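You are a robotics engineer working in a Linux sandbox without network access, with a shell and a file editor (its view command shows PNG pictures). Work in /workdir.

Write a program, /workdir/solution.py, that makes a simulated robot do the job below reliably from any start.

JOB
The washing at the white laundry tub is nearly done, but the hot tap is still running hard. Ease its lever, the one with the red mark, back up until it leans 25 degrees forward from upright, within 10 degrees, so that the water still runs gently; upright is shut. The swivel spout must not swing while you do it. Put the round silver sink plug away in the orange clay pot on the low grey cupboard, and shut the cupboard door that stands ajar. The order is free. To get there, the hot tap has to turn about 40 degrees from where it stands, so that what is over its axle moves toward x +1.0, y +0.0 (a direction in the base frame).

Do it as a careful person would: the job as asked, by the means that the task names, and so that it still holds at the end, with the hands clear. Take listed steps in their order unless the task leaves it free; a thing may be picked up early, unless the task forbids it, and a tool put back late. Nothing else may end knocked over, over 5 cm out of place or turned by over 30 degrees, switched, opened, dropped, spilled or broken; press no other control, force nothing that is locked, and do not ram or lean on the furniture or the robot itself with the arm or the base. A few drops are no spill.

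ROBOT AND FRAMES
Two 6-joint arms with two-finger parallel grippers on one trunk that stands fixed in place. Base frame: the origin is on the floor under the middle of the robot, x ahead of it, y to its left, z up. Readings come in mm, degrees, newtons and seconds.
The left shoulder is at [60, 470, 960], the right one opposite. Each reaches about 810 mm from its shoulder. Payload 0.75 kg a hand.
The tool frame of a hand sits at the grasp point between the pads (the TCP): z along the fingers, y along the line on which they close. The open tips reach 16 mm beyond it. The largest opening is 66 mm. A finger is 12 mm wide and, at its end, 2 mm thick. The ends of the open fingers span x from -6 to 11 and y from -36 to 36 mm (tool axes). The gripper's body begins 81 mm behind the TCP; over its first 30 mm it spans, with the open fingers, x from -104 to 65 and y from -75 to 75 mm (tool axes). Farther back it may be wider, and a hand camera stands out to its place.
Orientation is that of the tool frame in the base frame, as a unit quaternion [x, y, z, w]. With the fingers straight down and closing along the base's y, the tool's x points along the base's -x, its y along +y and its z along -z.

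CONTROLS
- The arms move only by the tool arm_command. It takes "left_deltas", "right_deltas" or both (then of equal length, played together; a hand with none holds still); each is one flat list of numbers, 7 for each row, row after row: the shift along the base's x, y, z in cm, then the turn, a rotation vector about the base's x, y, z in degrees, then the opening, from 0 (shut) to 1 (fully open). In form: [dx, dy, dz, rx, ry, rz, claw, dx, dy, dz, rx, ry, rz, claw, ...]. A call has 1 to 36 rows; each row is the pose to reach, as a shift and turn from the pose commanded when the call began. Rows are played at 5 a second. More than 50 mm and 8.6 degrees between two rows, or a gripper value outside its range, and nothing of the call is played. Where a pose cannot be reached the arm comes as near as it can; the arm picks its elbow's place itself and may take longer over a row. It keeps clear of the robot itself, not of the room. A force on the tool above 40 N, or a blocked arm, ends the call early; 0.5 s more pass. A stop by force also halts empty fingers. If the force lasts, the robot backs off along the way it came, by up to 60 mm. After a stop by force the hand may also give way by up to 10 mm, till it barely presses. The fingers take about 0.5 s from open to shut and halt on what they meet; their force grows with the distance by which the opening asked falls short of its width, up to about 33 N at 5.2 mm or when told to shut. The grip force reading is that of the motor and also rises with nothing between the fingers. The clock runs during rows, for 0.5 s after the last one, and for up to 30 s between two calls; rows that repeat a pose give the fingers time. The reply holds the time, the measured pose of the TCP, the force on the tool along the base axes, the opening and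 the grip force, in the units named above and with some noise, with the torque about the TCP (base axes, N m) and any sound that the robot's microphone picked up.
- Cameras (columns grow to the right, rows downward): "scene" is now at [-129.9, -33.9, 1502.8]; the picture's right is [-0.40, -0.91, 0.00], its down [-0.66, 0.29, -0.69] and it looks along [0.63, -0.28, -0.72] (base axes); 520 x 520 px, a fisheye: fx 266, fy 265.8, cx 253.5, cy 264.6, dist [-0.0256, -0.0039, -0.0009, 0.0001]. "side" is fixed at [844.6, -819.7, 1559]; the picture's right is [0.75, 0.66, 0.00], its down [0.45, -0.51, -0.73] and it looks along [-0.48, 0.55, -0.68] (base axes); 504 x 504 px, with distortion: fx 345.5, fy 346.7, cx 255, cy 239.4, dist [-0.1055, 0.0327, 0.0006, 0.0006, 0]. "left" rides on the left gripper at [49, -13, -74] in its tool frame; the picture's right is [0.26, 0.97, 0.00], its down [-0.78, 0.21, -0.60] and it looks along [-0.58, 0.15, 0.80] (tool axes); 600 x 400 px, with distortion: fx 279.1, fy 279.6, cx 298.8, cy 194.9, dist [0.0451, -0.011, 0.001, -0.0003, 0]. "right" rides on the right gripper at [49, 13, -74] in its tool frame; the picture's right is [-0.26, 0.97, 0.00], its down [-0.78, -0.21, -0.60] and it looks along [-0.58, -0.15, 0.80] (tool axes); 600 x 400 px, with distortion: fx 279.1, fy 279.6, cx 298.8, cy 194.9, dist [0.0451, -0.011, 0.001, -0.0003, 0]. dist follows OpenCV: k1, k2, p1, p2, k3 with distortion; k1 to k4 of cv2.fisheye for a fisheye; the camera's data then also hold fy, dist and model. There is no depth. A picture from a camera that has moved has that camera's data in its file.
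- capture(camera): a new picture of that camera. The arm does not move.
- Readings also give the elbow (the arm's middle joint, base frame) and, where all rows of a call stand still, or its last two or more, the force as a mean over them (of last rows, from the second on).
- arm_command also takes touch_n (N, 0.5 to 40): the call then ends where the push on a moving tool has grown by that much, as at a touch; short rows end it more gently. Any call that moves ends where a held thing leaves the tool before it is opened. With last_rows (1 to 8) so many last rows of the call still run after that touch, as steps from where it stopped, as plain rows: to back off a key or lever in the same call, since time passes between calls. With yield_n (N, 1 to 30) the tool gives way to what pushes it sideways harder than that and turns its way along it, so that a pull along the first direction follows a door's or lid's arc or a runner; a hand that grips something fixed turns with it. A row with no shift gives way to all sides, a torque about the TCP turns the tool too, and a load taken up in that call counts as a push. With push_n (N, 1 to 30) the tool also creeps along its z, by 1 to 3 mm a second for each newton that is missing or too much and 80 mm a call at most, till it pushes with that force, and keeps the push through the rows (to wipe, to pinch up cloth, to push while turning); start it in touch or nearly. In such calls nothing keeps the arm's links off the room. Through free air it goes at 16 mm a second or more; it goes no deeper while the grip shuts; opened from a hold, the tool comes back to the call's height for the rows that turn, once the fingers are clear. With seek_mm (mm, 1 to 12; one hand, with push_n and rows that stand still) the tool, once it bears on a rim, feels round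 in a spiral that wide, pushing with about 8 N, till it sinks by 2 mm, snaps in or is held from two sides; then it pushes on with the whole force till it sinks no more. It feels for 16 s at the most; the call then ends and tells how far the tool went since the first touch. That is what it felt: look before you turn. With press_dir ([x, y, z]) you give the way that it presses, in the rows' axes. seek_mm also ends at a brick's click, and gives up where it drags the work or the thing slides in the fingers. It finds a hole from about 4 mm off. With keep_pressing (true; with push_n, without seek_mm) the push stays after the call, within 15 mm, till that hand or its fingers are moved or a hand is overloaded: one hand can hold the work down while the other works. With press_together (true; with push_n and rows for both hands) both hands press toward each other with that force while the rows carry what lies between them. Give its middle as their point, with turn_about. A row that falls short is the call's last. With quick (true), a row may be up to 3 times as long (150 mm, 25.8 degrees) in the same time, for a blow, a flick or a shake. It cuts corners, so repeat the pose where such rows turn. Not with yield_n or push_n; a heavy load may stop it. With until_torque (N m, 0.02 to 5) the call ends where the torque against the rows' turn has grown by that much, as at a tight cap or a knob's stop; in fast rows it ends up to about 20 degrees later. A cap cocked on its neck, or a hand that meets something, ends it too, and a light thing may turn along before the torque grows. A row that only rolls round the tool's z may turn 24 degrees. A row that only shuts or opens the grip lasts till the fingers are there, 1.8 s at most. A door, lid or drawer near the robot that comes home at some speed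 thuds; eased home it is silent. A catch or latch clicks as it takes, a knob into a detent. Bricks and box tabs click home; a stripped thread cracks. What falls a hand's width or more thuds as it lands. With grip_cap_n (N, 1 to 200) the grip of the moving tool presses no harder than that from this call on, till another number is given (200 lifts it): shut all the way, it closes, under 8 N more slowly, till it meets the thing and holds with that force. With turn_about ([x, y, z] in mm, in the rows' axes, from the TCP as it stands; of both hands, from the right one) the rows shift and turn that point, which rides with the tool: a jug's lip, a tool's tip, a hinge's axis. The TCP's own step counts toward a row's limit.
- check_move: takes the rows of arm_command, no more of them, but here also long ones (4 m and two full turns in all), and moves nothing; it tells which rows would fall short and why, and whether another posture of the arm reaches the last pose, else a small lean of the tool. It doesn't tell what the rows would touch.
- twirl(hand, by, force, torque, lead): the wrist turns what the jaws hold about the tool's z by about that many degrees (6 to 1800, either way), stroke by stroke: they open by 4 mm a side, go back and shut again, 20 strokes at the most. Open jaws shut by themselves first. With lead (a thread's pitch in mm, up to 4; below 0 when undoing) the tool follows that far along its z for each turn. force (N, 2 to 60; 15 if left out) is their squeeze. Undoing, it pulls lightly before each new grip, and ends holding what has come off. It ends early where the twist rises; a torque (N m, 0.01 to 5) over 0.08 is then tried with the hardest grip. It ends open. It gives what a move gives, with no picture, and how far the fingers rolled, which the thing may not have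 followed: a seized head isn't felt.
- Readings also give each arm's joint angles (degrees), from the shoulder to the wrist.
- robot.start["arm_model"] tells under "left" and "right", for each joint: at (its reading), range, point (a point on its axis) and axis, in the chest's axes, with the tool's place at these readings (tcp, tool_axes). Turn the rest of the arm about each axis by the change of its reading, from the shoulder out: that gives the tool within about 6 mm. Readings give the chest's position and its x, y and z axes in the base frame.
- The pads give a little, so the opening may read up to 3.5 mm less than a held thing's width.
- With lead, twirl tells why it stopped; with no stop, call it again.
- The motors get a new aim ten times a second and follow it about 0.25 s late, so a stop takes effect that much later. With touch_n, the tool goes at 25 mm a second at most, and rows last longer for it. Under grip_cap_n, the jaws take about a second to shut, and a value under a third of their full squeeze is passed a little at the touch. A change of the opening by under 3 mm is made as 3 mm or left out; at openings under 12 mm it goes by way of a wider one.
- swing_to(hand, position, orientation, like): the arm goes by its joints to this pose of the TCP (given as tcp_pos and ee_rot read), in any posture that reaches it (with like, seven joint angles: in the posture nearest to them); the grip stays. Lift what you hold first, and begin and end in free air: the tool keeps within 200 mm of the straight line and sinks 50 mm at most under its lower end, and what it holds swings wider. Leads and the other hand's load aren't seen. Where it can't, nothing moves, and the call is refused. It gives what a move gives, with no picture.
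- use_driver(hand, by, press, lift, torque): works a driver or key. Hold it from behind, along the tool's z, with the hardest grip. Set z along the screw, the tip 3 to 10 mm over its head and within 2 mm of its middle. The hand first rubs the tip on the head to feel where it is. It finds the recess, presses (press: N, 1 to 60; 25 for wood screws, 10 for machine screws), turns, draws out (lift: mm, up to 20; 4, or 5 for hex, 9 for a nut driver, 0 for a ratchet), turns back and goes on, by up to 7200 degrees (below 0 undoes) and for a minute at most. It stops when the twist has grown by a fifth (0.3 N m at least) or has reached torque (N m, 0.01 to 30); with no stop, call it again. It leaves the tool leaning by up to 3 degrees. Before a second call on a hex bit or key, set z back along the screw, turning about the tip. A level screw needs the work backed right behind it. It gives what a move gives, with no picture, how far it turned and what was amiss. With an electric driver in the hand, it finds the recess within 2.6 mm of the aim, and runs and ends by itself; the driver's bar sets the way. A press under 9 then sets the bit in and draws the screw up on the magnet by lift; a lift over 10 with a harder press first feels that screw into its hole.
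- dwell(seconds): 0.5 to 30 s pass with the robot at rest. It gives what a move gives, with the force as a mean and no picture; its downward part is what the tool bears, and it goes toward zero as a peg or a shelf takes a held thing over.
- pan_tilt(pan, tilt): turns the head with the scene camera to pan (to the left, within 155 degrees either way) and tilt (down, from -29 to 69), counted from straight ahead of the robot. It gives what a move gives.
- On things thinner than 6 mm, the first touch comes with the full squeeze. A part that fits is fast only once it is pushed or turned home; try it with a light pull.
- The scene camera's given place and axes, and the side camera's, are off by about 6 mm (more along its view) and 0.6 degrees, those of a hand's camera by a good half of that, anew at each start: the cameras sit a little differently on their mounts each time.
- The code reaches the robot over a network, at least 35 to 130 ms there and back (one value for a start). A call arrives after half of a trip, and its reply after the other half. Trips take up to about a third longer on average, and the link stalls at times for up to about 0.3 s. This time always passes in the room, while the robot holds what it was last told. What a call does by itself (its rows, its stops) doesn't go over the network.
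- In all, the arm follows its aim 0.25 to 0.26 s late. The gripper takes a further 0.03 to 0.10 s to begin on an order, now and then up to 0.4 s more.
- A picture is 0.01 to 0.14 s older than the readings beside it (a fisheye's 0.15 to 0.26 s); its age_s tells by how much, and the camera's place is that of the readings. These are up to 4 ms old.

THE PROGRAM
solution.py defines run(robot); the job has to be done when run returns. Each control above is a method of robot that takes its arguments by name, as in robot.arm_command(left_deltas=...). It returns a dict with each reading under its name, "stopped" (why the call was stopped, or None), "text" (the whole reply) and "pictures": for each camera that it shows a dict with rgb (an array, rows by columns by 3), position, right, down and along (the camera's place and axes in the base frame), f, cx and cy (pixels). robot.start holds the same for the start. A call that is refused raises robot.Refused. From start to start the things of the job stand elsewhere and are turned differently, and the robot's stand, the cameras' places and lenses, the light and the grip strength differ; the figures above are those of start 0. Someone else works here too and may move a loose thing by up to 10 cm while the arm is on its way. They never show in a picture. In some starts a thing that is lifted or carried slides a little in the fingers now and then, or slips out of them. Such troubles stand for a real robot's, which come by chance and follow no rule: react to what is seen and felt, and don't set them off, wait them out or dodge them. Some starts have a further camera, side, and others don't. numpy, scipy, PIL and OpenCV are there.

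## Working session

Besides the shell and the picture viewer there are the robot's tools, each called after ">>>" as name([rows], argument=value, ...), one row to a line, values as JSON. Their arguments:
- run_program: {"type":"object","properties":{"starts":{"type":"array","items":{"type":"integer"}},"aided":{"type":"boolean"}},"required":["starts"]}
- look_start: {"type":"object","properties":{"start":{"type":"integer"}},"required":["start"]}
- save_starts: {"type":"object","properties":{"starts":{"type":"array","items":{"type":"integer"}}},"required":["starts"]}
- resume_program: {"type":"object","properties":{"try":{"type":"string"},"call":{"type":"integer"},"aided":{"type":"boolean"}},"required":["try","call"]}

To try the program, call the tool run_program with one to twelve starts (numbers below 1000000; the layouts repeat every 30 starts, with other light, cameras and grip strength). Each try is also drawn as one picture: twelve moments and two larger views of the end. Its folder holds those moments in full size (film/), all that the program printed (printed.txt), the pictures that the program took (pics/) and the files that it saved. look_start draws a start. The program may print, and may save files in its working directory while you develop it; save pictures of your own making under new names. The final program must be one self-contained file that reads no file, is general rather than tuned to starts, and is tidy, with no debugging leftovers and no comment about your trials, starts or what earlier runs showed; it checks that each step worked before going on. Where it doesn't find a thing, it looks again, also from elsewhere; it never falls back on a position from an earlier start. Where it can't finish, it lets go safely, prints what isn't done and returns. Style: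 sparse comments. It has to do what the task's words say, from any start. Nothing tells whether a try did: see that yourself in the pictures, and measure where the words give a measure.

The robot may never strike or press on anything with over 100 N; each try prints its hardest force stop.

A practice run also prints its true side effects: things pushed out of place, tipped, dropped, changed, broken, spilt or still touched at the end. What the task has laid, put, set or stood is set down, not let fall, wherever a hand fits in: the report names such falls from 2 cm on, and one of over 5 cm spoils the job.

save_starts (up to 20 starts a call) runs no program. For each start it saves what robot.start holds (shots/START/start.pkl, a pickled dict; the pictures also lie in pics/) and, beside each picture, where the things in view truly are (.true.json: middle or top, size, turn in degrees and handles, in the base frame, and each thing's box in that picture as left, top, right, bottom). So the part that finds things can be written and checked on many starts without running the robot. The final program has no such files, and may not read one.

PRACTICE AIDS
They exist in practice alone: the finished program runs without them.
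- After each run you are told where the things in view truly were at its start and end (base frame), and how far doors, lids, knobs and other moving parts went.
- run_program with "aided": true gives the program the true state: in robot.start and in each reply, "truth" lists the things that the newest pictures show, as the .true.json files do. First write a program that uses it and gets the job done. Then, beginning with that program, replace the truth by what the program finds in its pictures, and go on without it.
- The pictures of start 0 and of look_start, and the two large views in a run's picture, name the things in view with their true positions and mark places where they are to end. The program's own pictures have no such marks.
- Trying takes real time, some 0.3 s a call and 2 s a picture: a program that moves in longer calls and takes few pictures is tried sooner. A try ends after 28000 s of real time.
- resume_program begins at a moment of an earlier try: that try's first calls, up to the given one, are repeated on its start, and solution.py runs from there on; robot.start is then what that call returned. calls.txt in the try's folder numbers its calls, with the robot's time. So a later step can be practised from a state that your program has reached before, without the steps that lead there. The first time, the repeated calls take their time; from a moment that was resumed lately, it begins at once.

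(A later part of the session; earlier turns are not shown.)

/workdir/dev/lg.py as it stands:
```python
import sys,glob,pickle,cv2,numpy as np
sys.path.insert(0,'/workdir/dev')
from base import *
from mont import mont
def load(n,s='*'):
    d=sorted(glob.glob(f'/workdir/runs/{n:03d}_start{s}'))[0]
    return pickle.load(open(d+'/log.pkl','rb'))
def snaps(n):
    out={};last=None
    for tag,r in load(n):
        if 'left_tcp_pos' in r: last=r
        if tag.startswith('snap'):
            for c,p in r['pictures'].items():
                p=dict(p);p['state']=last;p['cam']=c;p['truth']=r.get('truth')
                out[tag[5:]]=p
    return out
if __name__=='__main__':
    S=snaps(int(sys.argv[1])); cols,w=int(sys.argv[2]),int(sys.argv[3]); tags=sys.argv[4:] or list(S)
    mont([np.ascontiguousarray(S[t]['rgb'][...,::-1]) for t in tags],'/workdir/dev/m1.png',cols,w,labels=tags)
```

```bash
cd /workdir/runs; for d in 015_*; do echo $d $(cat $d/printed.txt | tail -3) $(grep -c gripped $d/notes.txt) $(grep -c ' grip 1' $d/notes.txt) $(grep -c 'near strip' $d/notes.txt) $(grep -c ' check ' $d/notes.txt); done; cut -c1-230 015_start17/notes.txt
```

```text
015_start10 1 1 1 1
015_start11 1 1 1 1
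015_start13 1 1 1 1
015_start14 1 1 1 1
015_start15 1 1 1 1
015_start16 1 1 1 1
015_start17 1 1 1 1
015_start18 1 1 1 1
015_start19 1 1 1 1
015_start7 1 1 1 1
015_start8 1 1 1 1
4 see_tap [(0.46, '[ 835.8 -397.6 942.3]', '[-3.1 -1.5 1. ]', '[65. 0.3]')] | tap=65.0 door=25.0 plug=[561. 206. 813.]  pot=[533.  60. 858.]
6 see_tap [(0.5, '[ 831.6 -412. 924.1]', '[-5.4 -0.9 -1.3]', '[62. 0.5]')] | tap=65.0 door=25.0 plug=[561. 206. 813.]  pot=[533.  60. 858.]
8 see_tap [(0.85, '[ 832.8 -391.2 923. ]', '[-5.1 -4.6 2.7]', '[63. 0.5]')] | tap=65.0 door=25.0 plug=[561. 206. 813.]  pot=[533.  60. 858.]
10 see_tap [(0.79, '[ 832. -392.8 921.7]', '[-4.6 -2.7 1.1]', '[60. 0.5]')] | tap=65.0 door=25.0 plug=[561. 206. 813.]  pot=[533.  60. 858.]
12 grip 12.2 [ 769.2 -388.5 949.4] [ 11.9 59.1 66.3 23.4 -56.5 -24.1] [-7.3 -0.4 4.5] | tap=65.0 door=25.0 plug=[561. 206. 813.]  pot=[533.  60. 858.]
14 turn 55.4 [ 1.7 1.2 -0.5] 10.4 [-16.7 -1.9 -6.7] [ 12. 58.4 65.3 25.6 -53.9 -26. ]  | tap=60.9 door=25.0 plug=[561. 206. 813.]  pot=[533.  60. 858.]
15 turn 45.0 [ 2.1 -0.8 -1.2] 9.9 [-12.9 -0.4 -8. ] [ 11.9 57.4 63.8 27.6 -49.4 -28.2]  | tap=50.7 door=25.0 plug=[561. 206. 813.]  pot=[533.  60. 858.]
16 turn 33.0 [ 2.3 -3.9 -2.3] 9.9 [-11.1 -2.1 -7. ] [ 11.6 55.3 61.8 33.6 -40.4 -33.9]  | tap=38.7 door=25.0 plug=[561. 206. 813.]  pot=[533.  60. 858.]
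17 turn 25.2 [ 2.7 -8. -4.1] 9.9 [-8. -3.6 -7.9] [ 11.5 53.4 58.9 47.6 -30.3 -47.3]  | tap=31.7 door=25.0 plug=[561. 206. 813.]  pot=[533.  60. 858.]
21 see_tap [(0.55, '[ 833.8 -409.6 925.3]', '[-5. -0.2 -1.3]', '[32. 0.7]')] | tap=31.6 door=25.0 plug=[561. 206. 813.]  pot=[533.  60. 858.]
23 see_tap [(0.75, '[ 833.9 -396.9 926.3]', '[-3.4 1.3 0.1]', '[39. 0.6]')] | tap=31.6 door=25.0 plug=[561. 206. 813.]  pot=[533.  60. 858.]
25 see_tap [(0.67, '[ 833.6 -402.3 923.2]', '[-2.1 1.9 -1. ]', '[25. 0.6]')] | tap=31.6 door=25.0 plug=[561. 206. 813.]  pot=[533.  60. 858.]
29 grip 9.6 [ 795.4 -392.2 978. ] [ 11.8 58. 58.1 32.5 -44.1 -32.4] [-2.4 2.7 -2.4] | tap=33.1 door=25.0 plug=[561. 206. 813.]  pot=[533.  60. 858.]
31 turn 27.1 [ 2.1 -0.5 -6. ] 9.3 [ 2.1 -0.2 -5.5] [ 11.9 53.4 54.6 66.9 -27.1 -64.4]  | tap=29.8 door=25.0 plug=[561. 206. 813.]  pot=[533.  60. 858.]
32 turn 25.8 [ 1.9 -0.3 -6. ] 9.6 [-9.7 0.3 -0.4] [ 11.6 53.5 54.6 64.4 -26.5 -61.6]  | tap=28.2 door=25.0 plug=[561. 206. 813.]  pot=[533.  60. 858.]
36 see_tap [(0.55, '[ 833.6 -410.6 924. ]', '[-5.5 0.6 -1.4]', '[30.5 0.7]')] | tap=28.2 door=25.0 plug=[561. 206. 813.]  pot=[533.  60. 858.]
39 see_tap [(0.88, '[ 833.3 -397.1 922.8]', '[-5.2 -0.1 0.1]', '[31.5 0.6]')] | tap=28.2 door=25.0 plug=[561. 206. 813.]  pot=[533.  60. 858.]
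41 see_tap [(0.78, '[ 833.8 -401.4 922.3]', '[-4.4 -1. -1.9]', '[26. 0.6]')] | tap=28.2 door=25.0 plug=[561. 206. 813.]  pot=[533.  60. 858.]
43 grip 9.9 [ 795.9 -390.9 976.8] [ 12.1 60.8 55.4 31. -47.9 -33.2] [-14.5 -0.9 5.4] | tap=28.8 door=25.0 plug=[561. 206. 813.]  pot=[533.  60. 858.]
45 turn 27.2 [ 3.1 -2. -3.6] 9.9 [-6.6 -1.8 -7.7] [ 12.4 54.4 55.6 58.1 -31.2 -57.6]  | tap=28.6 door=25.0 plug=[561. 206. 813.]  pot=[533.  60. 858.]
46 turn 26.4 [ 3.2 -1.7 -3.8] 9.9 [-5.7 0.8 0.7] [ 12.1 54.4 55.6 57. -30.4 -56.3]  | tap=27.5 door=25.0 plug=[561. 206. 813.]  pot=[533.  60. 858.]
50 see_tap [(0.56, '[ 832.1 -409.2 924.4]', '[-4.7 -0.3 -0.6]', '[27. 0.7]')] | tap=27.5 door=25.0 plug=[561. 206. 813.]  pot=[533.  60. 858.]
56 front (([[481. , -1.6, 806.2], [490.4, 268.3, 806.2]]), ([ 1., -0., 0.])) 15.5020895 | tap=27.5 door=25.0 plug=[561. 206. 813.]  pot=[533.  60. 858.]
56 strip (([[411.6, 13.7, 806.2], [310.2, 231.2, 806.2]]), ([0.9, 0.4, 0. ])) 15.599901 | tap=27.5 door=25.0 plug=[561. 206. 813.]  pot=[533.  60. 858.]
56 survey the door that stands ajar [545.8 76.2 806.2] {'hinge': ([ 479.2, -131.4, 806.2]), 'yaw': 2.072458242050402, 'sense': 1, 'angle': 22.9275417579496} | tap=27.5 door=25.0 plug=[561. 206. 813.]  pot=[533.  60. 858.]
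59 near strip (([[449. , -90.3, 806.2], [343.4, 136.3, 806.2]]), ([0.9, 0.4, 0. ])) [-10. -10.] | tap=27.5 door=25.0 plug=[561. 206. 813.]  pot=[533.  60. 858.]
63 push 18.3 [358.2 140.3 782. ] [ 50.2 29.3 106.6 -9.3 34. -144.8] [ 0. -0.2 6.5] None False | tap=27.5 door=17.9 plug=[561. 206. 813.]  pot=[533.  60. 858.]
64 push 13.8 [377.8 149.5 779.5] [ 48.7 29.4 107.9 -16.3 29.7 -137.4] [ 1.8 -5.2 6.5] None False | tap=27.5 door=14.0 plug=[561. 206. 813.]  pot=[533.  60. 858.]
65 push 9.2 [400. 154.1 779.2] [ 47.2 30. 108.4 -24.3 25.4 -129.6] [ 2.3 -4.4 5.6] None False | tap=27.5 door=10.1 plug=[561. 206. 813.]  pot=[533.  60. 858.]
66 push 4.6 [423.5 156.8 779.4] [ 46.2 31.3 107.5 -35.5 23. -118.1] [-5.4 4.6 5.7] None True | tap=27.5 door=0.0 plug=[561. 206. 813.]  pot=[533.  60. 858.]
71 front (([[501.4, 76.7, 804.7], [501.4, 266.7, 804.7]]), ([1., 0., 0.])) 11.447836 | tap=27.5 door=0.0 plug=[561. 206. 813.]  pot=[533.  60. 858.]
71 strip (([[477.4, -3.3, 804.7], [477.4, 206.7, 804.7]]), ([1., 0., 0.])) 13.646058 | tap=27.5 door=0.0 plug=[561. 206. 813.]  pot=[533.  60. 858.]
71 survey the door [547.4 76.7 804.7] {'hinge': ([ 470.2, -135.6, 806.2]), 'yaw': 2.072458242050402, 'sense': 1, 'angle': 0.24184844482615744} | tap=27.5 door=0.0 plug=[561. 206. 813.]  pot=[533.  60. 858.]
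74 survey the plug [547. 76.6 805.1] [576.4 228.6 805.1] | tap=27.5 door=0.0 plug=[561. 206. 813.]  pot=[533.  60. 858.]
74 grip choice (33.0, -12, 64) | tap=27.5 door=0.0 plug=[561. 206. 813.]  pot=[533.  60. 858.]
76 approach 110 [559.7 212.4 792.6] [533.6 63.3 792.6] 39 [571.7 230.5 990.2] [ 22.9 25.7 70.7 7.1 59.2 163.1] [ 3.5 -2.4 8. ] | tap=27.5 door=0.0 plug=[561. 206. 813.]  pot=[533.  60. 858.]
78 approach 50 [559.4 209. 794.2] [532.2 61.1 794.2] 38 [557.3 216.6 930.8] [ 25.2 26.3 81.6 6.9 46.6 164.3] [ 3.8 -2. 7.1] | tap=27.5 door=0.0 plug=[561. 206. 813.]  pot=[533.  60. 858.]
80 approach 18 [558.5 206.1 795.3] [530.7 61.4 795.3] 34 [554.9 210.3 872.4] [ 25.9 30.8 85.9 8. 38. 164. ] [ 3.7 -2.2 6.7] | tap=27.5 door=0.0 plug=[561. 206. 813.]  pot=[533.  60. 858.]
82 approach 0 [558.3 204.5 795.6] [530.6 62.6 795.6] 32 [554.9 209.2 840.1] [ 26.1 34. 87.3 8.7 33.4 162.8] [ 4.1 -1. 6.2] | tap=27.5 door=0.0 plug=[561. 206. 813.]  pot=[533.  60. 858.]
84 approach 0 [558. 204. 796.3] None 31 [554.5 206.7 823.3] [ 26.4 35.8 87.5 8.9 31.5 162.7] [0.5 0.6 5.7] | tap=27.5 door=0.0 plug=[561. 206. 813.]  pot=[533.  60. 858.]
86 gripped 19.1 | tap=27.5 door=0.0 plug=[561. 207. 814.]  pot=[533.  60. 858.]
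87 carry [558. 204. 929.3] [-0.9 0.7 -3.7] 19.1 [ 26.4 25.4 78.4 5.9 51.1 166.3] [ -0.8 0.1 -10.6] None | tap=27.5 door=0.0 plug=[559. 206. 945.]  pot=[533.  60. 858.]
89 carry [530.6 62.6 929.3] [1. 0.7 0.3] 19.1 [ 39. 42. 48.2 5.8 68.4 164.8] [ 2.5 -2.3 5.3] None | tap=27.5 door=0.0 plug=[532.  63. 950.]/3  pot=[533.  60. 858.]
90 pot [533.1 62.8 796.3] (1, 225, 0.99) | tap=27.5 door=0.0 plug=[532.  63. 950.]/3  pot=[533.  60. 858.]
91 carry [533.1 62.8 899.3] [ 0.4 -0.3 1.1] 19.1 [ 39.1 42.8 52.1 5.2 63.4 164.7] [ 5.3 -4.7 6.9] None | tap=27.5 door=0.0 plug=[535.  63. 921.]/3  pot=[533.  60. 858.]
92 pot [532.5 61.3 796.3] (0, 180, 0.99) | tap=27.5 door=0.0 plug=[535.  63. 921.]/3  pot=[533.  60. 858.]
93 carry [532.5 61.3 860.3] [1.2 0.1 0.3] 19.1 [ 39.2 44.9 55.9 5.7 57.8 164.3] [ 4.9 -3. 5.9] None | tap=27.5 door=0.0 plug=[535.  61. 881.]/4  pot=[533.  60. 858.]
94 pot [531.8 60.7 796.3] (0, 139, 0.99) | tap=27.5 door=0.0 plug=[535.  61. 881.]/4  pot=[533.  60. 858.]
100 check [532.2 64.9 796.3] 0.7666858214149834 True | tap=27.5 door=0.0 plug=[533.  63. 821.]  pot=[533.  63. 858.]
```

```bash
cd /workdir/runs; cut -c1-230 015_start15/notes.txt | sed -n '/survey the plug/,$p'; cut -c1-230 015_start18/notes.txt | sed -n '/survey the plug/,$p'
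```

```text
46 survey the plug [556.5 48.5 813.5] [573.4 169.2 813.5] | tap=21.9 door=0.0 plug=[571. 183. 813.]  pot=[549.  60. 858.]
46 grip choice (33.4, -12, 58) | tap=21.9 door=0.0 plug=[571. 183. 813.]  pot=[549.  60. 858.]
48 approach 110 [578.7 177.5 802.3] [554.4 54.4 802.3] 29 [568.1 171.5 996.5] [ 27.8 27.1 69.2 9.6 53.5 161.2] [ 2.6 -1.2 5.4] | tap=21.9 door=0.0 plug=[571. 183. 813.]  pot=[549.  60. 858.]
50 approach 50 [576.1 178.2 802.6] [552.4 56.7 802.6] 28 [574.7 181.7 937.8] [ 26.4 29.5 76.8 12.5 43.5 157.4] [ 2.5 -2.5 6.1] | tap=21.9 door=0.0 plug=[571. 183. 813.]  pot=[549.  60. 858.]
52 approach 18 [577.2 177.2 802.8] [551.3 56.7 802.8] 26 [572.7 181.2 879.8] [ 26.5 33.4 82. 15.2 34.6 153.9] [ 3.1 -0.8 6.2] | tap=21.9 door=0.0 plug=[593. 175. 814.]  pot=[549.  60. 858.]
54 approach 0 [608.4 166.4 805.5] None 8 [572.9 180.3 847.4] [ 26.7 36.5 83.2 16.1 30.4 152.7] [ 3.9 -1.1 5.8] | tap=21.9 door=0.0 plug=[607. 171. 813.]  pot=[549.  60. 858.]
55 grip choice (30.75, -25, 52) | tap=21.9 door=0.0 plug=[607. 171. 813.]  pot=[549.  60. 858.]
57 approach 110 [614.1 167.8 802.5] [554.3 54.4 802.5] 32 [602.6 171.9 981.7] [ 23.1 33.6 63. 22.7 53.1 140.2] [-19.8 7.2 -4.3] | tap=21.9 door=0.0 plug=[607. 171. 813.]  pot=[549.  60. 858.]
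59 approach 50 [611.9 168.9 801.3] [551.8 56.8 801.3] 31 [610.8 170.3 941.8] [ 22.6 36.4 66.6 26.5 46.2 135.4] [ 3.8 -1.9 6.6] | tap=21.9 door=0.0 plug=[607. 171. 813.]  pot=[549.  60. 858.]
61 approach 18 [609.1 169.4 801.2] [552. 59.8 801.2] 28 [608.9 172.8 876. ] [ 22.5 40.3 72.8 32.3 37.6 127.7] [ 3.1 -2.3 5.9] | tap=21.9 door=0.0 plug=[607. 171. 813.]  pot=[549.  60. 858.]
63 approach 0 [608. 169.3 801.6] None 28 [605.3 174.5 845.3] [ 22.5 42.3 75.2 35.2 33.9 123.8] [ 4.2 -1.1 5.6] | tap=21.9 door=0.0 plug=[607. 171. 813.]  pot=[549.  60. 858.]
65 approach 0 [607.5 169.2 801.7] None 28 [604.2 174.1 827.9] [ 22.6 44. 75.8 37.1 32.1 121.6] [ 1.8 -0.4 3.9] | tap=21.9 door=0.0 plug=[607. 171. 813.]  pot=[549.  60. 858.]
67 gripped 19.0 | tap=21.9 door=0.0 plug=[607. 172. 814.]  pot=[549.  60. 858.]
68 carry [607.5 169.2 934.7] [ 0.7 1. -4.2] 19.0 [ 22.5 34.6 66.5 25.5 48.9 136.7] [-1. -1.5 -8.3] None | tap=21.9 door=0.0 plug=[608. 173. 942.]/1  pot=[549.  60. 858.]
70 carry [552. 59.8 934.7] [ 0.1 -1.2 -0.2] 19.0 [ 37.7 42.4 48. 7.5 62.8 164. ] [-21.8 15.6 -5.8] None | tap=21.9 door=0.0 plug=[551.  67. 945.]/11  pot=[549.  60. 858.]
71 pot [551.3 52.1 801.7] (2, 227, 0.99) | tap=21.9 door=0.0 plug=[551.  67. 945.]/11  pot=[549.  60. 858.]
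72 carry [551.3 52.1 904.7] [2. 0.8 0.5] 19.0 [ 38.2 44. 50.7 7.4 58.3 163.7] [0.6 0.1 3.6] None | tap=21.9 door=0.0 plug=[552.  61. 916.]/11  pot=[549.  60. 858.]
73 pot [550.2 52.4 801.7] (3, 167, 0.99) | tap=21.9 door=0.0 plug=[552.  61. 915.]/11  pot=[549.  60. 858.]
78 carry [550.2 52.4 871.7] [-2.3 1.8 -4.2] 19.0 [ 38.4 44.2 57.5 7.8 51.5 163.4] [ 8.5 -7.1 2.2] None | tap=21.9 door=0.0 plug=[547.  63. 878.]/11  pot=[549.  60. 858.]
79 pot [548.3 53.2 801.7] (3, 92, 0.99) | tap=21.9 door=0.0 plug=[547.  63. 878.]/11  pot=[549.  60. 858.]
84 check [551. 55.1 801.7] 0.7282031591516869 True | tap=21.9 door=0.0 plug=[548.  63. 821.]  pot=[548.  62. 858.]
45 survey the plug [625.7 68.1 809. ] [529.4 193. 809. ] | tap=23.5 door=-0.0 plug=[527. 188. 813.]  pot=[618.  60. 858.]
45 grip choice (33.4, 12, 52) | tap=23.5 door=-0.0 plug=[527. 188. 813.]  pot=[618.  60. 858.]
47 approach 110 [530.2 184.4 799.1] [619.5 55.7 799.1] 83 [523.2 192.6 974.2] [ 34.4 16.6 91.5 -15.3 38.7 -154.9] [11. -9.2 -0.6] | tap=23.5 door=-0.0 plug=[527. 188. 813.]  pot=[618.  60. 858.]
49 approach 50 [528.5 182.8 799.3] [617.4 54.5 799.3] 83 [524.2 186.5 937.6] [ 35.2 19. 96.7 -21.6 28.9 -148.1] [2.4 0. 6.7] | tap=23.5 door=-0.0 plug=[527. 188. 813.]  pot=[618.  60. 858.]
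51 approach 18 [583.5 152.2 802. ] None 23 [523. 184.4 875.5] [ 35.5 24.9 100.7 -32. 20.2 -136.5] [ 2.2 -0.2 5.1] | tap=23.5 door=-0.0 plug=[584. 160. 813.]  pot=[618.  60. 858.]
52 grip choice (33.4, -12, 52) | tap=23.5 door=-0.0 plug=[616. 146. 813.]  pot=[618.  60. 858.]
54 approach 110 [617.7 144.6 797.5] [618.7 57.8 797.5] 12 [576. 155.6 980. ] [ 28.4 27.9 73.1 13.2 43.7 158.1] [-10.9 5.1 0.4] | tap=23.5 door=-0.0 plug=[616. 146. 813.]  pot=[618.  60. 858.]
54 grip choice (30.469555087857817, -40, 46) | tap=23.5 door=-0.0 plug=[616. 146. 813.]  pot=[618.  60. 858.]
56 approach 110 [614.6 145.8 793.9] [617.7 58.6 793.9] 25 [613. 150.2 972.7] [ 20.6 41.8 52.9 37. 60.3 119.1] [-22.7 6.9 -4.4] | tap=23.5 door=-0.0 plug=[616. 146. 813.]  pot=[618.  60. 858.]
58 approach 50 [613.5 144.9 793.6] [616.1 57.8 793.6] 25 [613.6 152.1 930.1] [ 20.2 42.8 60. 41.7 53.4 111.6] [-0.6 0.5 3.5] | tap=23.5 door=-0.0 plug=[616. 146. 813.]  pot=[618.  60. 858.]
60 approach 18 [612.5 143.5 795. ] [615.7 59.4 795. ] 22 [612.2 150.8 869.4] [ 20.4 46.9 64.5 46.8 47.2 103.6] [ 4.1 -0.6 5.1] | tap=23.5 door=-0.0 plug=[616. 146. 813.]  pot=[618.  60. 858.]
62 approach 0 [612.3 142.9 795.2] None 22 [610.3 149. 839.6] [ 20.7 49.4 65.6 49.2 44.6 100.1] [-6.8 3.4 3.8] | tap=23.5 door=-0.0 plug=[616. 146. 813.]  pot=[618.  60. 858.]
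64 approach 0 [612.1 142.3 795.4] None 21 [610.3 148.3 821.3] [20.8 51.2 65.8 50.4 43.1 98.7] [-1.9 0.5 4.7] | tap=23.5 door=-0.0 plug=[616. 146. 813.]  pot=[618.  60. 858.]
66 gripped 19.1 | tap=23.5 door=-0.0 plug=[616. 145. 814.]  pot=[618.  60. 858.]
67 carry [610.9 170.3 928.4] [-1.3 0.6 -4.7] 19.1 [ 18. 39.1 62.6 41.5 56.5 110.7] [ 0.1 -0.7 -8.2] None | tap=23.5 door=-0.0 plug=[612. 174. 942.]  pot=[618.  60. 858.]
68 carry [615.7 59.4 928.4] [ 0.6 -0.2 2. ] 19.1 [ 33.6 47.2 44.8 12.3 49.4 160. ] [-16.4 11.3 -2.3] None | tap=23.5 door=-0.0 plug=[617.  64. 945.]/5  pot=[618.  60. 858.]
69 pot [617.5 57.1 795.4] (4, 200, 0.98) | tap=23.5 door=-0.0 plug=[617.  64. 945.]/5  pot=[618.  60. 858.]
70 carry [617.5 57.1 898.4] [-0.3 0.1 -0. ] 19.1 [ 33.8 48.7 48. 13.2 44.9 159.3] [ 4.3 -2.9 5.8] None | tap=23.5 door=-0.0 plug=[619.  62. 913.]/5  pot=[618.  60. 858.]
71 pot [617.1 55.9 795.4] (3, 203, 0.99) | tap=23.5 door=-0.0 plug=[619.  62. 913.]/5  pot=[618.  60. 858.]
72 carry [617.1 55.9 875.4] [-0.1 -1.8 -0. ] 19.1 [ 34. 50.2 49.7 13.8 41.7 158.5] [ 4. -2.8 4.9] None | tap=23.5 door=-0.0 plug=[619.  60. 890.]/5  pot=[618.  60. 858.]
73 pot [616.2 56.4 795.4] (4, 149, 0.99) | tap=23.5 door=-0.0 plug=[619.  60. 890.]/5  pot=[618.  60. 858.]
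78 check [617.9 59.2 795.4] 0.7411955368945735 True | tap=23.5 door=-0.0 plug=[617.  61. 821.]  pot=[618.  61. 858.]
```

```bash
cd /workdir/runs; for d in 014_* 015_*; do echo $d $(grep -E '^[0-9]+ (grip [0-9]|turn)' $d/notes.txt | awk '{ if ($2=="grip") printf "G%s ", $3; }') $(grep -E ' turn ' $d/notes.txt | sed -E 's/.* turn ([0-9.]+) \[[^]]*\] ([0-9.]+) .*tap=([0-9.]+).*/\1:\3:w\2/' | tr '\n' ' ') '|' $(grep see_tap $d/notes.txt | tail -1 | sed -E "s/.*'\[ *([0-9.]+) +[0-9.]+ *\]'\)\].*tap=([0-9.]+).*/\1 vs \2/"); done; cat ../dev/caps.py
```

```text
014_start0 G13.0 61.5:59.6:w13.0 52.4:49.9:w13.0 41.4:39.0:w13.0 30.3:28.1:w13.0 24.5:22.4:w13.3 | 23. vs 22.3
014_start12 G13.2 58.5:58.8:w13.2 47.8:48.1:w13.0 36.8:37.8:w13.0 26.1:27.7:w13.0 | 29.5 vs 27.7
014_start2 G13.1 56.5:57.7:w13.1 45.6:45.9:w12.9 34.9:34.5:w12.9 25.1:24.0:w12.9 | 25. vs 23.9
014_start4 G13.4 62.7:59.5:w13.4 52.5:48.8:w13.1 40.8:37.1:w13.1 29.6:25.6:w12.8 24.0:20.0:w13.1 | 22.5 vs 19.9
014_start6 G12.9 55.8:57.1:w12.9 45.5:46.0:w12.9 34.6:34.2:w12.9 24.0:22.6:w13.2 | 26. vs 22.4
014_start9 G13.0 55.5:58.4:w13.0 45.1:46.8:w13.0 34.2:35.8:w13.0 24.7:26.6:w13.0 | 28.5 vs 26.6
015_start10 G12.9 52.1:53.6:w12.9 39.7:40.6:w12.9 31.1:31.2:w12.9 24.5:24.3:w12.9 | 26. vs 24.3
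015_start11 G13.1 54.9:56.7:w13.1 43.8:45.1:w12.8 32.7:33.8:w12.8 24.4:25.5:w12.8 | 26.5 vs 25.4
015_start13 G12.9 56.0:56.4:w12.9 45.0:44.5:w12.9 34.6:33.5:w12.9 24.1:22.8:w12.9 | 24.5 vs 22.7
015_start14 G13.2 59.5:60.0:w13.2 49.1:48.9:w13.0 37.4:36.9:w12.8 26.2:25.1:w12.8 | 27.5 vs 25.0
015_start15 G13.6 57.4:58.1:w13.3 47.0:47.5:w12.9 35.5:35.2:w12.9 23.2:22.1:w12.9 | 24. vs 21.9
015_start16 G13.0 59.0:59.5:w12.8 47.8:47.4:w12.6 36.2:35.9:w12.4 26.1:28.4:w10.4 | 27. vs 28.3
015_start17 G12.2 G9.6 G9.9 55.4:60.9:w10.4 45.0:50.7:w9.9 33.0:38.7:w9.9 25.2:31.7:w9.9 27.1:29.8:w9.3 25.8:28.2:w9.6 27.2:28.6:w9.9 26.4:27.5:w9.9 | 27. vs 27.5
015_start18 G13.3 58.4:58.3:w13.0 47.4:46.3:w12.8 35.9:34.1:w12.8 25.8:23.5:w12.8 | 21.5 vs 23.5
015_start19 G13.6 60.7:58.8:w13.6 49.2:47.5:w13.0 38.0:36.1:w12.8 27.3:25.0:w12.8 25.4:22.9:w13.3 | 26. vs 22.9
015_start7 G12.8 56.5:58.1:w12.8 45.6:46.3:w12.8 34.4:34.1:w12.8 24.6:23.9:w12.8 | 26. vs 23.8
015_start8 G13.0 57.7:58.0:w13.0 47.5:46.8:w13.0 36.5:35.3:w13.0 26.7:25.3:w13.0 | 26.5 vs 25.2
import sys
from lg import *
n,s=int(sys.argv[1]),sys.argv[2]; cols,w=int(sys.argv[3]),int(sys.argv[4])
L=load(n,s)
C=[(i,np.ascontiguousarray(list(r['pictures'].values())[0]['rgb'][...,::-1])) for i,(nm,k,r,_) in enumerate(L) if nm=='capture']
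if len(sys.argv)>5: C=eval('C['+sys.argv[5]+']') if ':' in sys.argv[5] else [c for c in C if str(c[0]) in sys.argv[5:]]
mont([c[1] for c in C],'/workdir/dev/m1.png',cols,w,labels=[c[0] for c in C])
```

```bash
cd /workdir/dev; python3 caps.py 15 17 3 450 8 10 13 25 30 44; cp m1.png m2.png; python3 caps.py 15 13 3 450 8 10 13;  python3 - <<'E'
import cv2,numpy as np
a=cv2.imread('m2.png');b=cv2.imread('m1.png');cv2.imwrite('m1.png',np.vstack([a,b]))
E
```

```text
(no output)
```

View /workdir/dev/m1.png

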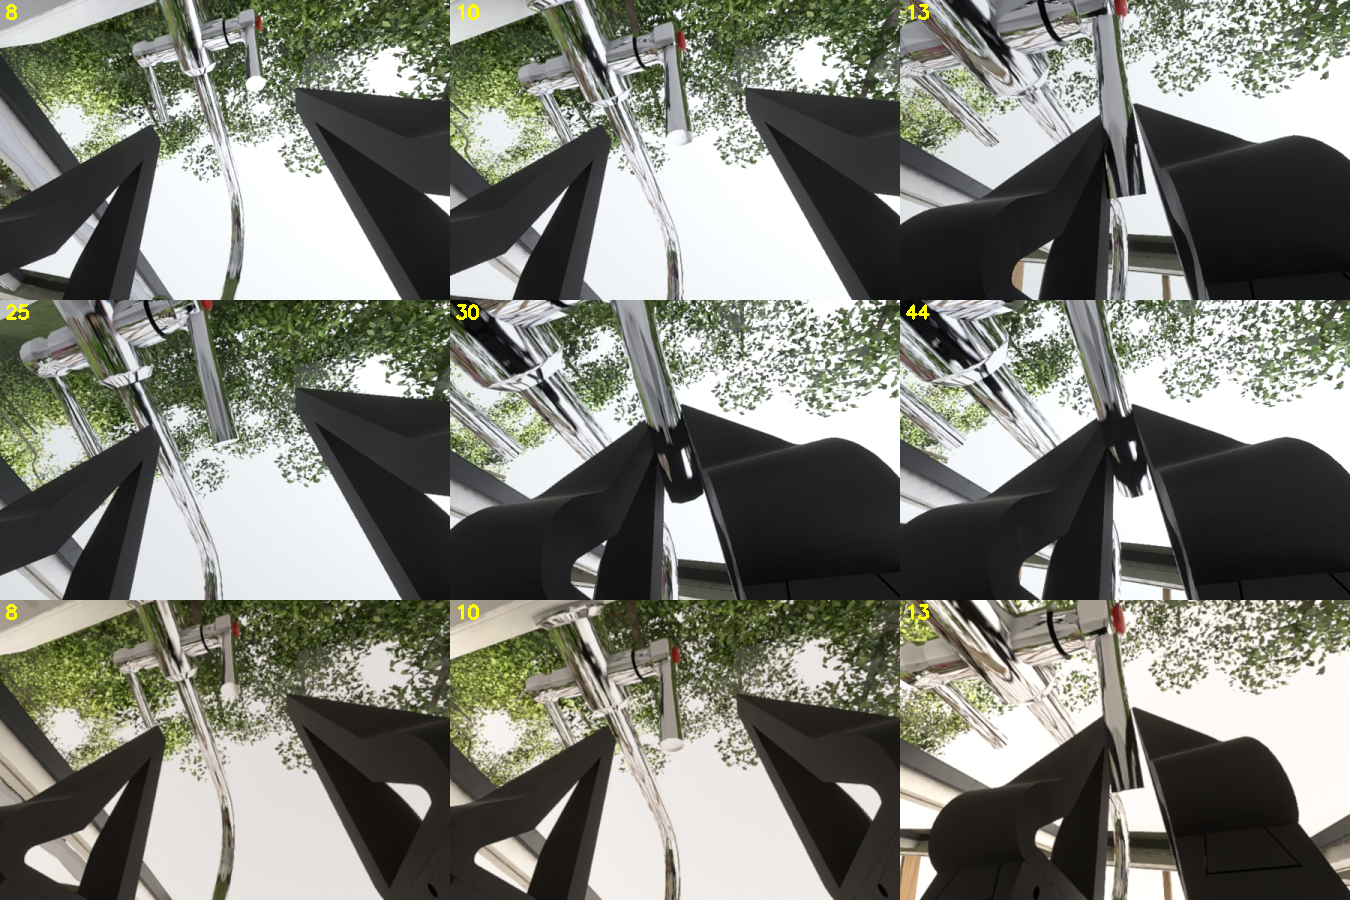

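>>> run_program(starts=[1,3,5,30,32,34,36,37,38,39,40,41], aided=true)

```text
start 1: the program ran to its end; ended at 107 s after 75 calls; force stops 0; side effects: none; picture: runs/016_start1/film.png
truly, at the start (base frame, mm): hot tap middle [815.0, -466.0, 919.0], turned to 65.0 degrees (shut 0.0, open 85.0); plug middle [513.0, 110.0, 813.0], turned 87.0 degrees; clay pot middle [634.0, 10.0, 858.0], turned -180.0 degrees; right low cupboard door middle [391.0, -4.0, 441.0], turned to 25.0 degrees (shut 0.0, open 108.0); tap spout middle [756.0, -530.0, 1130.0], turned to 0.0 degrees (shut 0.0, open 60.0)
truly, at the end (base frame, mm): hot tap middle [825.0, -466.0, 929.0], turned to 24.7 degrees (shut 0.0, open 85.0); plug middle [633.0, 10.0, 821.0], turned 78.0 degrees; clay pot middle [633.0, 10.0, 858.0], turned -178.0 degrees; right low cupboard door middle [476.0, 11.0, 441.0], turned to 0.0 degrees (shut 0.0, open 108.0); tap spout middle [756.0, -530.0, 1130.0], turned to 0.0 degrees (shut 0.0, open 60.0)
truly, parts that move: hot tap turns from 0 (shut) to 85 (open) degrees: 65 at the start, 24.7 to 65 on the way, 24.7 at the end; right low cupboard door turns from 0 (shut) to 108 (open) degrees: 25 at the start, 0 to 25 on the way, 0 at the end; tap spout turns from 0 (shut) to 60 (open) degrees: 0 at the start, 0 to 0 on the way, 0 at the end; cold tap turns from 0 (shut) to 85 (open) degrees: 0 at the start, 0 to 0 on the way, 0 at the end

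start 3: the program ran to its end; ended at 110 s after 73 calls; force stops 0; side effects: none; picture: runs/016_start3/film.png
truly, at the start (base frame, mm): hot tap middle [815.0, -416.0, 919.0], turned to 65.0 degrees (shut 0.0, open 85.0); plug middle [562.0, 185.0, 813.0], turned -149.0 degrees; clay pot middle [626.0, 60.0, 858.0], turned -180.0 degrees; right low cupboard door middle [391.0, 46.0, 441.0], turned to 25.0 degrees (shut 0.0, open 108.0); tap spout middle [756.0, -480.0, 1130.0], turned to 0.0 degrees (shut 0.0, open 60.0)
truly, at the end (base frame, mm): hot tap middle [826.0, -416.0, 929.0], turned to 22.8 degrees (shut 0.0, open 85.0); plug middle [626.0, 62.0, 821.0], turned -156.0 degrees; clay pot middle [625.0, 63.0, 858.0], turned 178.0 degrees; right low cupboard door middle [476.0, 61.0, 441.0], turned to 0.0 degrees (shut 0.0, open 108.0); tap spout middle [756.0, -480.0, 1130.0], turned to 0.0 degrees (shut 0.0, open 60.0)
truly, parts that move: hot tap turns from 0 (shut) to 85 (open) degrees: 65 at the start, 22.8 to 65 on the way, 22.8 at the end; right low cupboard door turns from 0 (shut) to 108 (open) degrees: 25 at the start, 0 to 25 on the way, 0 at the end; tap spout turns from 0 (shut) to 60 (open) degrees: 0 at the start, 0 to 0 on the way, 0 at the end; cold tap turns from 0 (shut) to 85 (open) degrees: 0 at the start, 0 to 0 on the way, 0 at the end

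start 5: the program ran to its end; ended at 112 s after 74 calls; force stops 0; side effects: none; picture: runs/016_start5/film.png
truly, at the start (base frame, mm): hot tap middle [815.0, -467.0, 919.0], turned to 65.0 degrees (shut 0.0, open 85.0); plug middle [556.0, 146.0, 813.0], turned 98.0 degrees; clay pot middle [584.0, 19.0, 858.0], turned -174.0 degrees; right low cupboard door middle [391.0, -4.0, 441.0], turned to 25.0 degrees (shut 0.0, open 108.0); tap spout middle [756.0, -530.0, 1130.0], turned to 0.0 degrees (shut 0.0, open 60.0)
truly, at the end (base frame, mm): hot tap middle [825.0, -467.0, 929.0], turned to 24.1 degrees (shut 0.0, open 85.0); plug middle [585.0, 22.0, 821.0], turned 94.0 degrees; clay pot middle [584.0, 21.0, 858.0], turned -176.0 degrees; right low cupboard door middle [476.0, 11.0, 441.0], turned to -0.0 degrees (shut 0.0, open 108.0); tap spout middle [756.0, -530.0, 1130.0], turned to 0.0 degrees (shut 0.0, open 60.0)
truly, parts that move: hot tap turns from 0 (shut) to 85 (open) degrees: 65 at the start, 24.1 to 65 on the way, 24.1 at the end; right low cupboard door turns from 0 (shut) to 108 (open) degrees: 25 at the start, -0 to 25 on the way, -0 at the end; tap spout turns from 0 (shut) to 60 (open) degrees: 0 at the start, 0 to 0 on the way, 0 at the end; cold tap turns from 0 (shut) to 85 (open) degrees: 0 at the start, 0 to 0 on the way, 0 at the end

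start 30: the program ran to its end; ended at 106 s after 72 calls; force stops 0; side effects: none; picture: runs/016_start30/film.png
truly, at the start (base frame, mm): hot tap middle [815.0, -416.0, 919.0], turned to 65.0 degrees (shut 0.0, open 85.0); plug middle [646.0, 213.0, 813.0], turned -54.0 degrees; clay pot middle [614.0, 60.0, 858.0], turned -180.0 degrees; right low cupboard door middle [391.0, 46.0, 441.0], turned to 25.0 degrees (shut 0.0, open 108.0); tap spout middle [756.0, -480.0, 1130.0], turned to 0.0 degrees (shut 0.0, open 60.0)
truly, at the end (base frame, mm): hot tap middle [824.0, -416.0, 928.0], turned to 28.6 degrees (shut 0.0, open 85.0); plug middle [613.0, 61.0, 821.0], turned -68.0 degrees; clay pot middle [614.0, 61.0, 858.0], turned 179.0 degrees; right low cupboard door middle [476.0, 61.0, 441.0], turned to 0.0 degrees (shut 0.0, open 108.0); tap spout middle [756.0, -480.0, 1130.0], turned to 0.0 degrees (shut 0.0, open 60.0); sponge middle [614.0, -50.0, 816.0]
truly, parts that move: hot tap turns from 0 (shut) to 85 (open) degrees: 65 at the start, 28.6 to 65 on the way, 28.6 at the end; right low cupboard door turns from 0 (shut) to 108 (open) degrees: 25 at the start, 0 to 25 on the way, 0 at the end; tap spout turns from 0 (shut) to 60 (open) degrees: 0 at the start, 0 to 0 on the way, 0 at the end; cold tap turns from 0 (shut) to 85 (open) degrees: 0 at the start, 0 to 0 on the way, 0 at the end

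start 32: the program ran to its end; ended at 112 s after 73 calls; force stops 0; side effects: none; picture: runs/016_start32/film.png
truly, at the start (base frame, mm): hot tap middle [815.0, -417.0, 919.0], turned to 65.0 degrees (shut 0.0, open 85.0); plug middle [618.0, 199.0, 813.0], turned -12.0 degrees; clay pot middle [591.0, 60.0, 858.0], turned 180.0 degrees; right low cupboard door middle [391.0, 46.0, 441.0], turned to 25.0 degrees (shut 0.0, open 108.0); tap spout middle [756.0, -480.0, 1130.0], turned to 0.0 degrees (shut 0.0, open 60.0)
truly, at the end (base frame, mm): hot tap middle [825.0, -417.0, 929.0], turned to 24.4 degrees (shut 0.0, open 85.0); plug middle [591.0, 62.0, 821.0], turned -24.0 degrees; clay pot middle [591.0, 62.0, 858.0], turned -179.0 degrees; right low cupboard door middle [476.0, 61.0, 441.0], turned to 0.0 degrees (shut 0.0, open 108.0); tap spout middle [756.0, -480.0, 1130.0], turned to 0.0 degrees (shut 0.0, open 60.0); sponge middle [591.0, -50.0, 816.0]
truly, parts that move: hot tap turns from 0 (shut) to 85 (open) degrees: 65 at the start, 24.4 to 65 on the way, 24.4 at the end; right low cupboard door turns from 0 (shut) to 108 (open) degrees: 25 at the start, 0 to 25 on the way, 0 at the end; tap spout turns from 0 (shut) to 60 (open) degrees: 0 at the start, 0 to 0 on the way, 0 at the end; cold tap turns from 0 (shut) to 85 (open) degrees: 0 at the start, 0 to 0 on the way, 0 at the end; left low cupboard door turns from 0 (shut) to 108 (open) degrees: 0 at the start, 0 to 0 on the way, 0 at the end

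start 34: the program ran to its end; ended at 152 s after 100 calls; force stops 0; side effects: none; picture: runs/016_start34/film.png
truly, at the start (base frame, mm): hot tap middle [815.0, -416.0, 919.0], turned to 65.0 degrees (shut 0.0, open 85.0); plug middle [547.0, 200.0, 813.0], turned -25.0 degrees; clay pot middle [570.0, 27.0, 858.0], turned -180.0 degrees; right low cupboard door middle [391.0, 46.0, 441.0], turned to 25.0 degrees (shut 0.0, open 108.0); tap spout middle [756.0, -480.0, 1130.0], turned to 0.0 degrees (shut 0.0, open 60.0); sponge middle [570.0, -83.0, 816.0]
truly, at the end (base frame, mm): hot tap middle [826.0, -416.0, 929.0], turned to 23.0 degrees (shut 0.0, open 85.0); plug middle [569.0, 27.0, 821.0], turned -30.0 degrees; clay pot middle [570.0, 27.0, 858.0], turned -180.0 degrees; right low cupboard door middle [476.0, 61.0, 441.0], turned to -0.0 degrees (shut 0.0, open 108.0); tap spout middle [756.0, -480.0, 1130.0], turned to -0.0 degrees (shut 0.0, open 60.0); sponge middle [570.0, -83.0, 816.0]
truly, parts that move: hot tap turns from 0 (shut) to 85 (open) degrees: 65 at the start, 23 to 65 on the way, 23 at the end; right low cupboard door turns from 0 (shut) to 108 (open) degrees: 25 at the start, -0 to 25 on the way, -0 at the end; tap spout turns from 0 (shut) to 60 (open) degrees: 0 at the start, 0 to 0 on the way, -0 at the end; cold tap turns from 0 (shut) to 85 (open) degrees: 0 at the start, 0 to 0 on the way, 0 at the end

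start 36: the program ran to its end; ended at 115 s after 76 calls; force stops 0; side effects: none; picture: runs/016_start36/film.png
truly, at the start (base frame, mm): hot tap middle [815.0, -417.0, 919.0], turned to 65.0 degrees (shut 0.0, open 85.0); plug middle [542.0, 191.0, 813.0], turned -35.0 degrees; clay pot middle [614.0, 60.0, 858.0], turned 180.0 degrees; right low cupboard door middle [391.0, 46.0, 441.0], turned to 25.0 degrees (shut 0.0, open 108.0); tap spout middle [756.0, -480.0, 1130.0], turned to 0.0 degrees (shut 0.0, open 60.0)
truly, at the end (base frame, mm): hot tap middle [826.0, -417.0, 929.0], turned to 23.3 degrees (shut 0.0, open 85.0); plug middle [612.0, 60.0, 821.0], turned -37.0 degrees; clay pot middle [612.0, 60.0, 858.0], turned -178.0 degrees; right low cupboard door middle [476.0, 61.0, 441.0], turned to 0.0 degrees (shut 0.0, open 108.0); tap spout middle [756.0, -480.0, 1130.0], turned to 0.0 degrees (shut 0.0, open 60.0); sponge middle [614.0, -50.0, 816.0]
truly, parts that move: hot tap turns from 0 (shut) to 85 (open) degrees: 65 at the start, 23.3 to 65 on the way, 23.3 at the end; right low cupboard door turns from 0 (shut) to 108 (open) degrees: 25 at the start, 0 to 25 on the way, 0 at the end; tap spout turns from 0 (shut) to 60 (open) degrees: 0 at the start, 0 to 0 on the way, 0 at the end; cold tap turns from 0 (shut) to 85 (open) degrees: 0 at the start, 0 to 0 on the way, 0 at the end

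start 37: the program ran to its end; ended at 108 s after 74 calls; force stops 0; side effects: none; picture: runs/016_start37/film.png
truly, at the start (base frame, mm): hot tap middle [815.0, -417.0, 919.0], turned to 65.0 degrees (shut 0.0, open 85.0); plug middle [630.0, 192.0, 813.0], turned -126.0 degrees; clay pot middle [595.0, 60.0, 858.0], turned 180.0 degrees; right low cupboard door middle [391.0, 46.0, 441.0], turned to 25.0 degrees (shut 0.0, open 108.0); tap spout middle [756.0, -480.0, 1130.0], turned to 0.0 degrees (shut 0.0, open 60.0); sponge middle [595.0, -50.0, 816.0]
truly, at the end (base frame, mm): hot tap middle [825.0, -417.0, 929.0], turned to 24.2 degrees (shut 0.0, open 85.0); plug middle [595.0, 62.0, 821.0], turned -139.0 degrees; clay pot middle [595.0, 62.0, 858.0], turned 179.0 degrees; right low cupboard door middle [476.0, 61.0, 441.0], turned to 0.0 degrees (shut 0.0, open 108.0); tap spout middle [756.0, -480.0, 1130.0], turned to 0.0 degrees (shut 0.0, open 60.0); sponge middle [595.0, -50.0, 816.0]
truly, parts that move: hot tap turns from 0 (shut) to 85 (open) degrees: 65 at the start, 24.2 to 65 on the way, 24.2 at the end; right low cupboard door turns from 0 (shut) to 108 (open) degrees: 25 at the start, 0 to 25 on the way, 0 at the end; tap spout turns from 0 (shut) to 60 (open) degrees: 0 at the start, 0 to 0 on the way, 0 at the end; cold tap turns from 0 (shut) to 85 (open) degrees: 0 at the start, 0 to 0 on the way, 0 at the end

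start 38: the program ran to its end; ended at 110 s after 71 calls; force stops 0; side effects: none; picture: runs/016_start38/film.png
truly, at the start (base frame, mm): hot tap middle [815.0, -416.0, 919.0], turned to 65.0 degrees (shut 0.0, open 85.0); plug middle [547.0, 193.0, 813.0], turned -79.0 degrees; clay pot middle [602.0, 60.0, 858.0], turned -180.0 degrees; right low cupboard door middle [391.0, 46.0, 441.0], turned to 25.0 degrees (shut 0.0, open 108.0); tap spout middle [756.0, -480.0, 1130.0], turned to 0.0 degrees (shut 0.0, open 60.0)
truly, at the end (base frame, mm): hot tap middle [826.0, -416.0, 929.0], turned to 23.2 degrees (shut 0.0, open 85.0); plug middle [602.0, 60.0, 821.0], turned -90.0 degrees; clay pot middle [602.0, 60.0, 858.0], turned -180.0 degrees; right low cupboard door middle [476.0, 61.0, 441.0], turned to 0.0 degrees (shut 0.0, open 108.0); tap spout middle [756.0, -480.0, 1130.0], turned to 0.0 degrees (shut 0.0, open 60.0); sponge middle [602.0, -50.0, 816.0]
truly, parts that move: hot tap turns from 0 (shut) to 85 (open) degrees: 65 at the start, 23.2 to 65.1 on the way, 23.2 at the end; right low cupboard door turns from 0 (shut) to 108 (open) degrees: 25 at the start, 0 to 25 on the way, 0 at the end; tap spout turns from 0 (shut) to 60 (open) degrees: 0 at the start, 0 to 0 on the way, 0 at the end; cold tap turns from 0 (shut) to 85 (open) degrees: 0 at the start, 0 to 0 on the way, 0 at the end

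start 39: the program ran to its end; ended at 145 s after 105 calls; force stops 0; side effects: none; picture: runs/016_start39/film.png
truly, at the start (base frame, mm): hot tap middle [815.0, -416.0, 919.0], turned to 65.0 degrees (shut 0.0, open 85.0); plug middle [538.0, 201.0, 813.0], turned -110.0 degrees; clay pot middle [638.0, 60.0, 858.0], turned -180.0 degrees; right low cupboard door middle [391.0, 46.0, 441.0], turned to 25.0 degrees (shut 0.0, open 108.0); tap spout middle [756.0, -480.0, 1130.0], turned to 0.0 degrees (shut 0.0, open 60.0)
truly, at the end (base frame, mm): hot tap middle [825.0, -416.0, 929.0], turned to 26.3 degrees (shut 0.0, open 85.0); plug middle [638.0, 59.0, 821.0], turned -122.0 degrees; clay pot middle [638.0, 60.0, 858.0], turned -180.0 degrees; right low cupboard door middle [476.0, 61.0, 441.0], turned to 0.0 degrees (shut 0.0, open 108.0); tap spout middle [756.0, -480.0, 1130.0], turned to 0.0 degrees (shut 0.0, open 60.0)
truly, parts that move: hot tap turns from 0 (shut) to 85 (open) degrees: 65 at the start, 26.3 to 65.1 on the way, 26.3 at the end; right low cupboard door turns from 0 (shut) to 108 (open) degrees: 25 at the start, 0 to 25 on the way, 0 at the end; tap spout turns from 0 (shut) to 60 (open) degrees: 0 at the start, 0 to 0 on the way, 0 at the end; cold tap turns from 0 (shut) to 85 (open) degrees: 0 at the start, 0 to 0 on the way, 0 at the end

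start 40: the program ran to its end; ended at 138 s after 103 calls; force stops 0; side effects: none; picture: runs/016_start40/film.png
truly, at the start (base frame, mm): hot tap middle [815.0, -417.0, 919.0], turned to 65.0 degrees (shut 0.0, open 85.0); plug middle [624.0, 188.0, 813.0], turned 37.0 degrees; clay pot middle [592.0, 60.0, 858.0], turned 180.0 degrees; right low cupboard door middle [391.0, 46.0, 441.0], turned to 25.0 degrees (shut 0.0, open 108.0); tap spout middle [756.0, -480.0, 1130.0], turned to 0.0 degrees (shut 0.0, open 60.0); sponge middle [592.0, -50.0, 816.0]
truly, at the end (base frame, mm): hot tap middle [827.0, -417.0, 929.0], turned to 20.5 degrees (shut 0.0, open 85.0); plug middle [591.0, 62.0, 833.0], turned 46.0 degrees; clay pot middle [592.0, 61.0, 858.0], turned -180.0 degrees; right low cupboard door middle [476.0, 61.0, 441.0], turned to 0.0 degrees (shut 0.0, open 108.0); tap spout middle [756.0, -480.0, 1130.0], turned to 0.0 degrees (shut 0.0, open 60.0); sponge middle [592.0, -50.0, 816.0]
truly, parts that move: hot tap turns from 0 (shut) to 85 (open) degrees: 65 at the start, 20.5 to 65.1 on the way, 20.5 at the end; right low cupboard door turns from 0 (shut) to 108 (open) degrees: 25 at the start, 0 to 25 on the way, 0 at the end; tap spout turns from 0 (shut) to 60 (open) degrees: 0 at the start, 0 to 0 on the way, 0 at the end; cold tap turns from 0 (shut) to 85 (open) degrees: 0 at the start, 0 to 0 on the way, 0 at the end; left low cupboard door turns from 0 (shut) to 108 (open) degrees: 0 at the start, 0 to 0 on the way, 0 at the end

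start 41: the program ran to its end; ended at 141 s after 95 calls; force stops 0; side effects: none; picture: runs/016_start41/film.png
truly, at the start (base frame, mm): hot tap middle [815.0, -367.0, 919.0], turned to 65.0 degrees (shut 0.0, open 85.0); plug middle [520.0, 193.0, 813.0], turned 167.0 degrees; clay pot middle [570.0, 74.0, 858.0], turned 180.0 degrees; right low cupboard door middle [391.0, 96.0, 441.0], turned to 25.0 degrees (shut 0.0, open 108.0); tap spout middle [756.0, -430.0, 1130.0], turned to 0.0 degrees (shut 0.0, open 60.0); sponge middle [570.0, -36.0, 816.0]
truly, at the end (base frame, mm): hot tap middle [824.0, -367.0, 928.0], turned to 28.5 degrees (shut 0.0, open 85.0); plug middle [569.0, 74.0, 821.0], turned 178.0 degrees; clay pot middle [570.0, 74.0, 858.0], turned 180.0 degrees; right low cupboard door middle [476.0, 111.0, 441.0], turned to -0.0 degrees (shut 0.0, open 108.0); tap spout middle [756.0, -430.0, 1130.0], turned to 0.0 degrees (shut 0.0, open 60.0); sponge middle [570.0, -36.0, 816.0]
truly, parts that move: hot tap turns from 0 (shut) to 85 (open) degrees: 65 at the start, 28.5 to 65 on the way, 28.5 at the end; right low cupboard door turns from 0 (shut) to 108 (open) degrees: 25 at the start, -0 to 25 on the way, -0 at the end; tap spout turns from 0 (shut) to 60 (open) degrees: 0 at the start, 0 to 0 on the way, 0 at the end; cold tap turns from 0 (shut) to 85 (open) degrees: 0 at the start, 0 to 0 on the way, 0 at the end
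```

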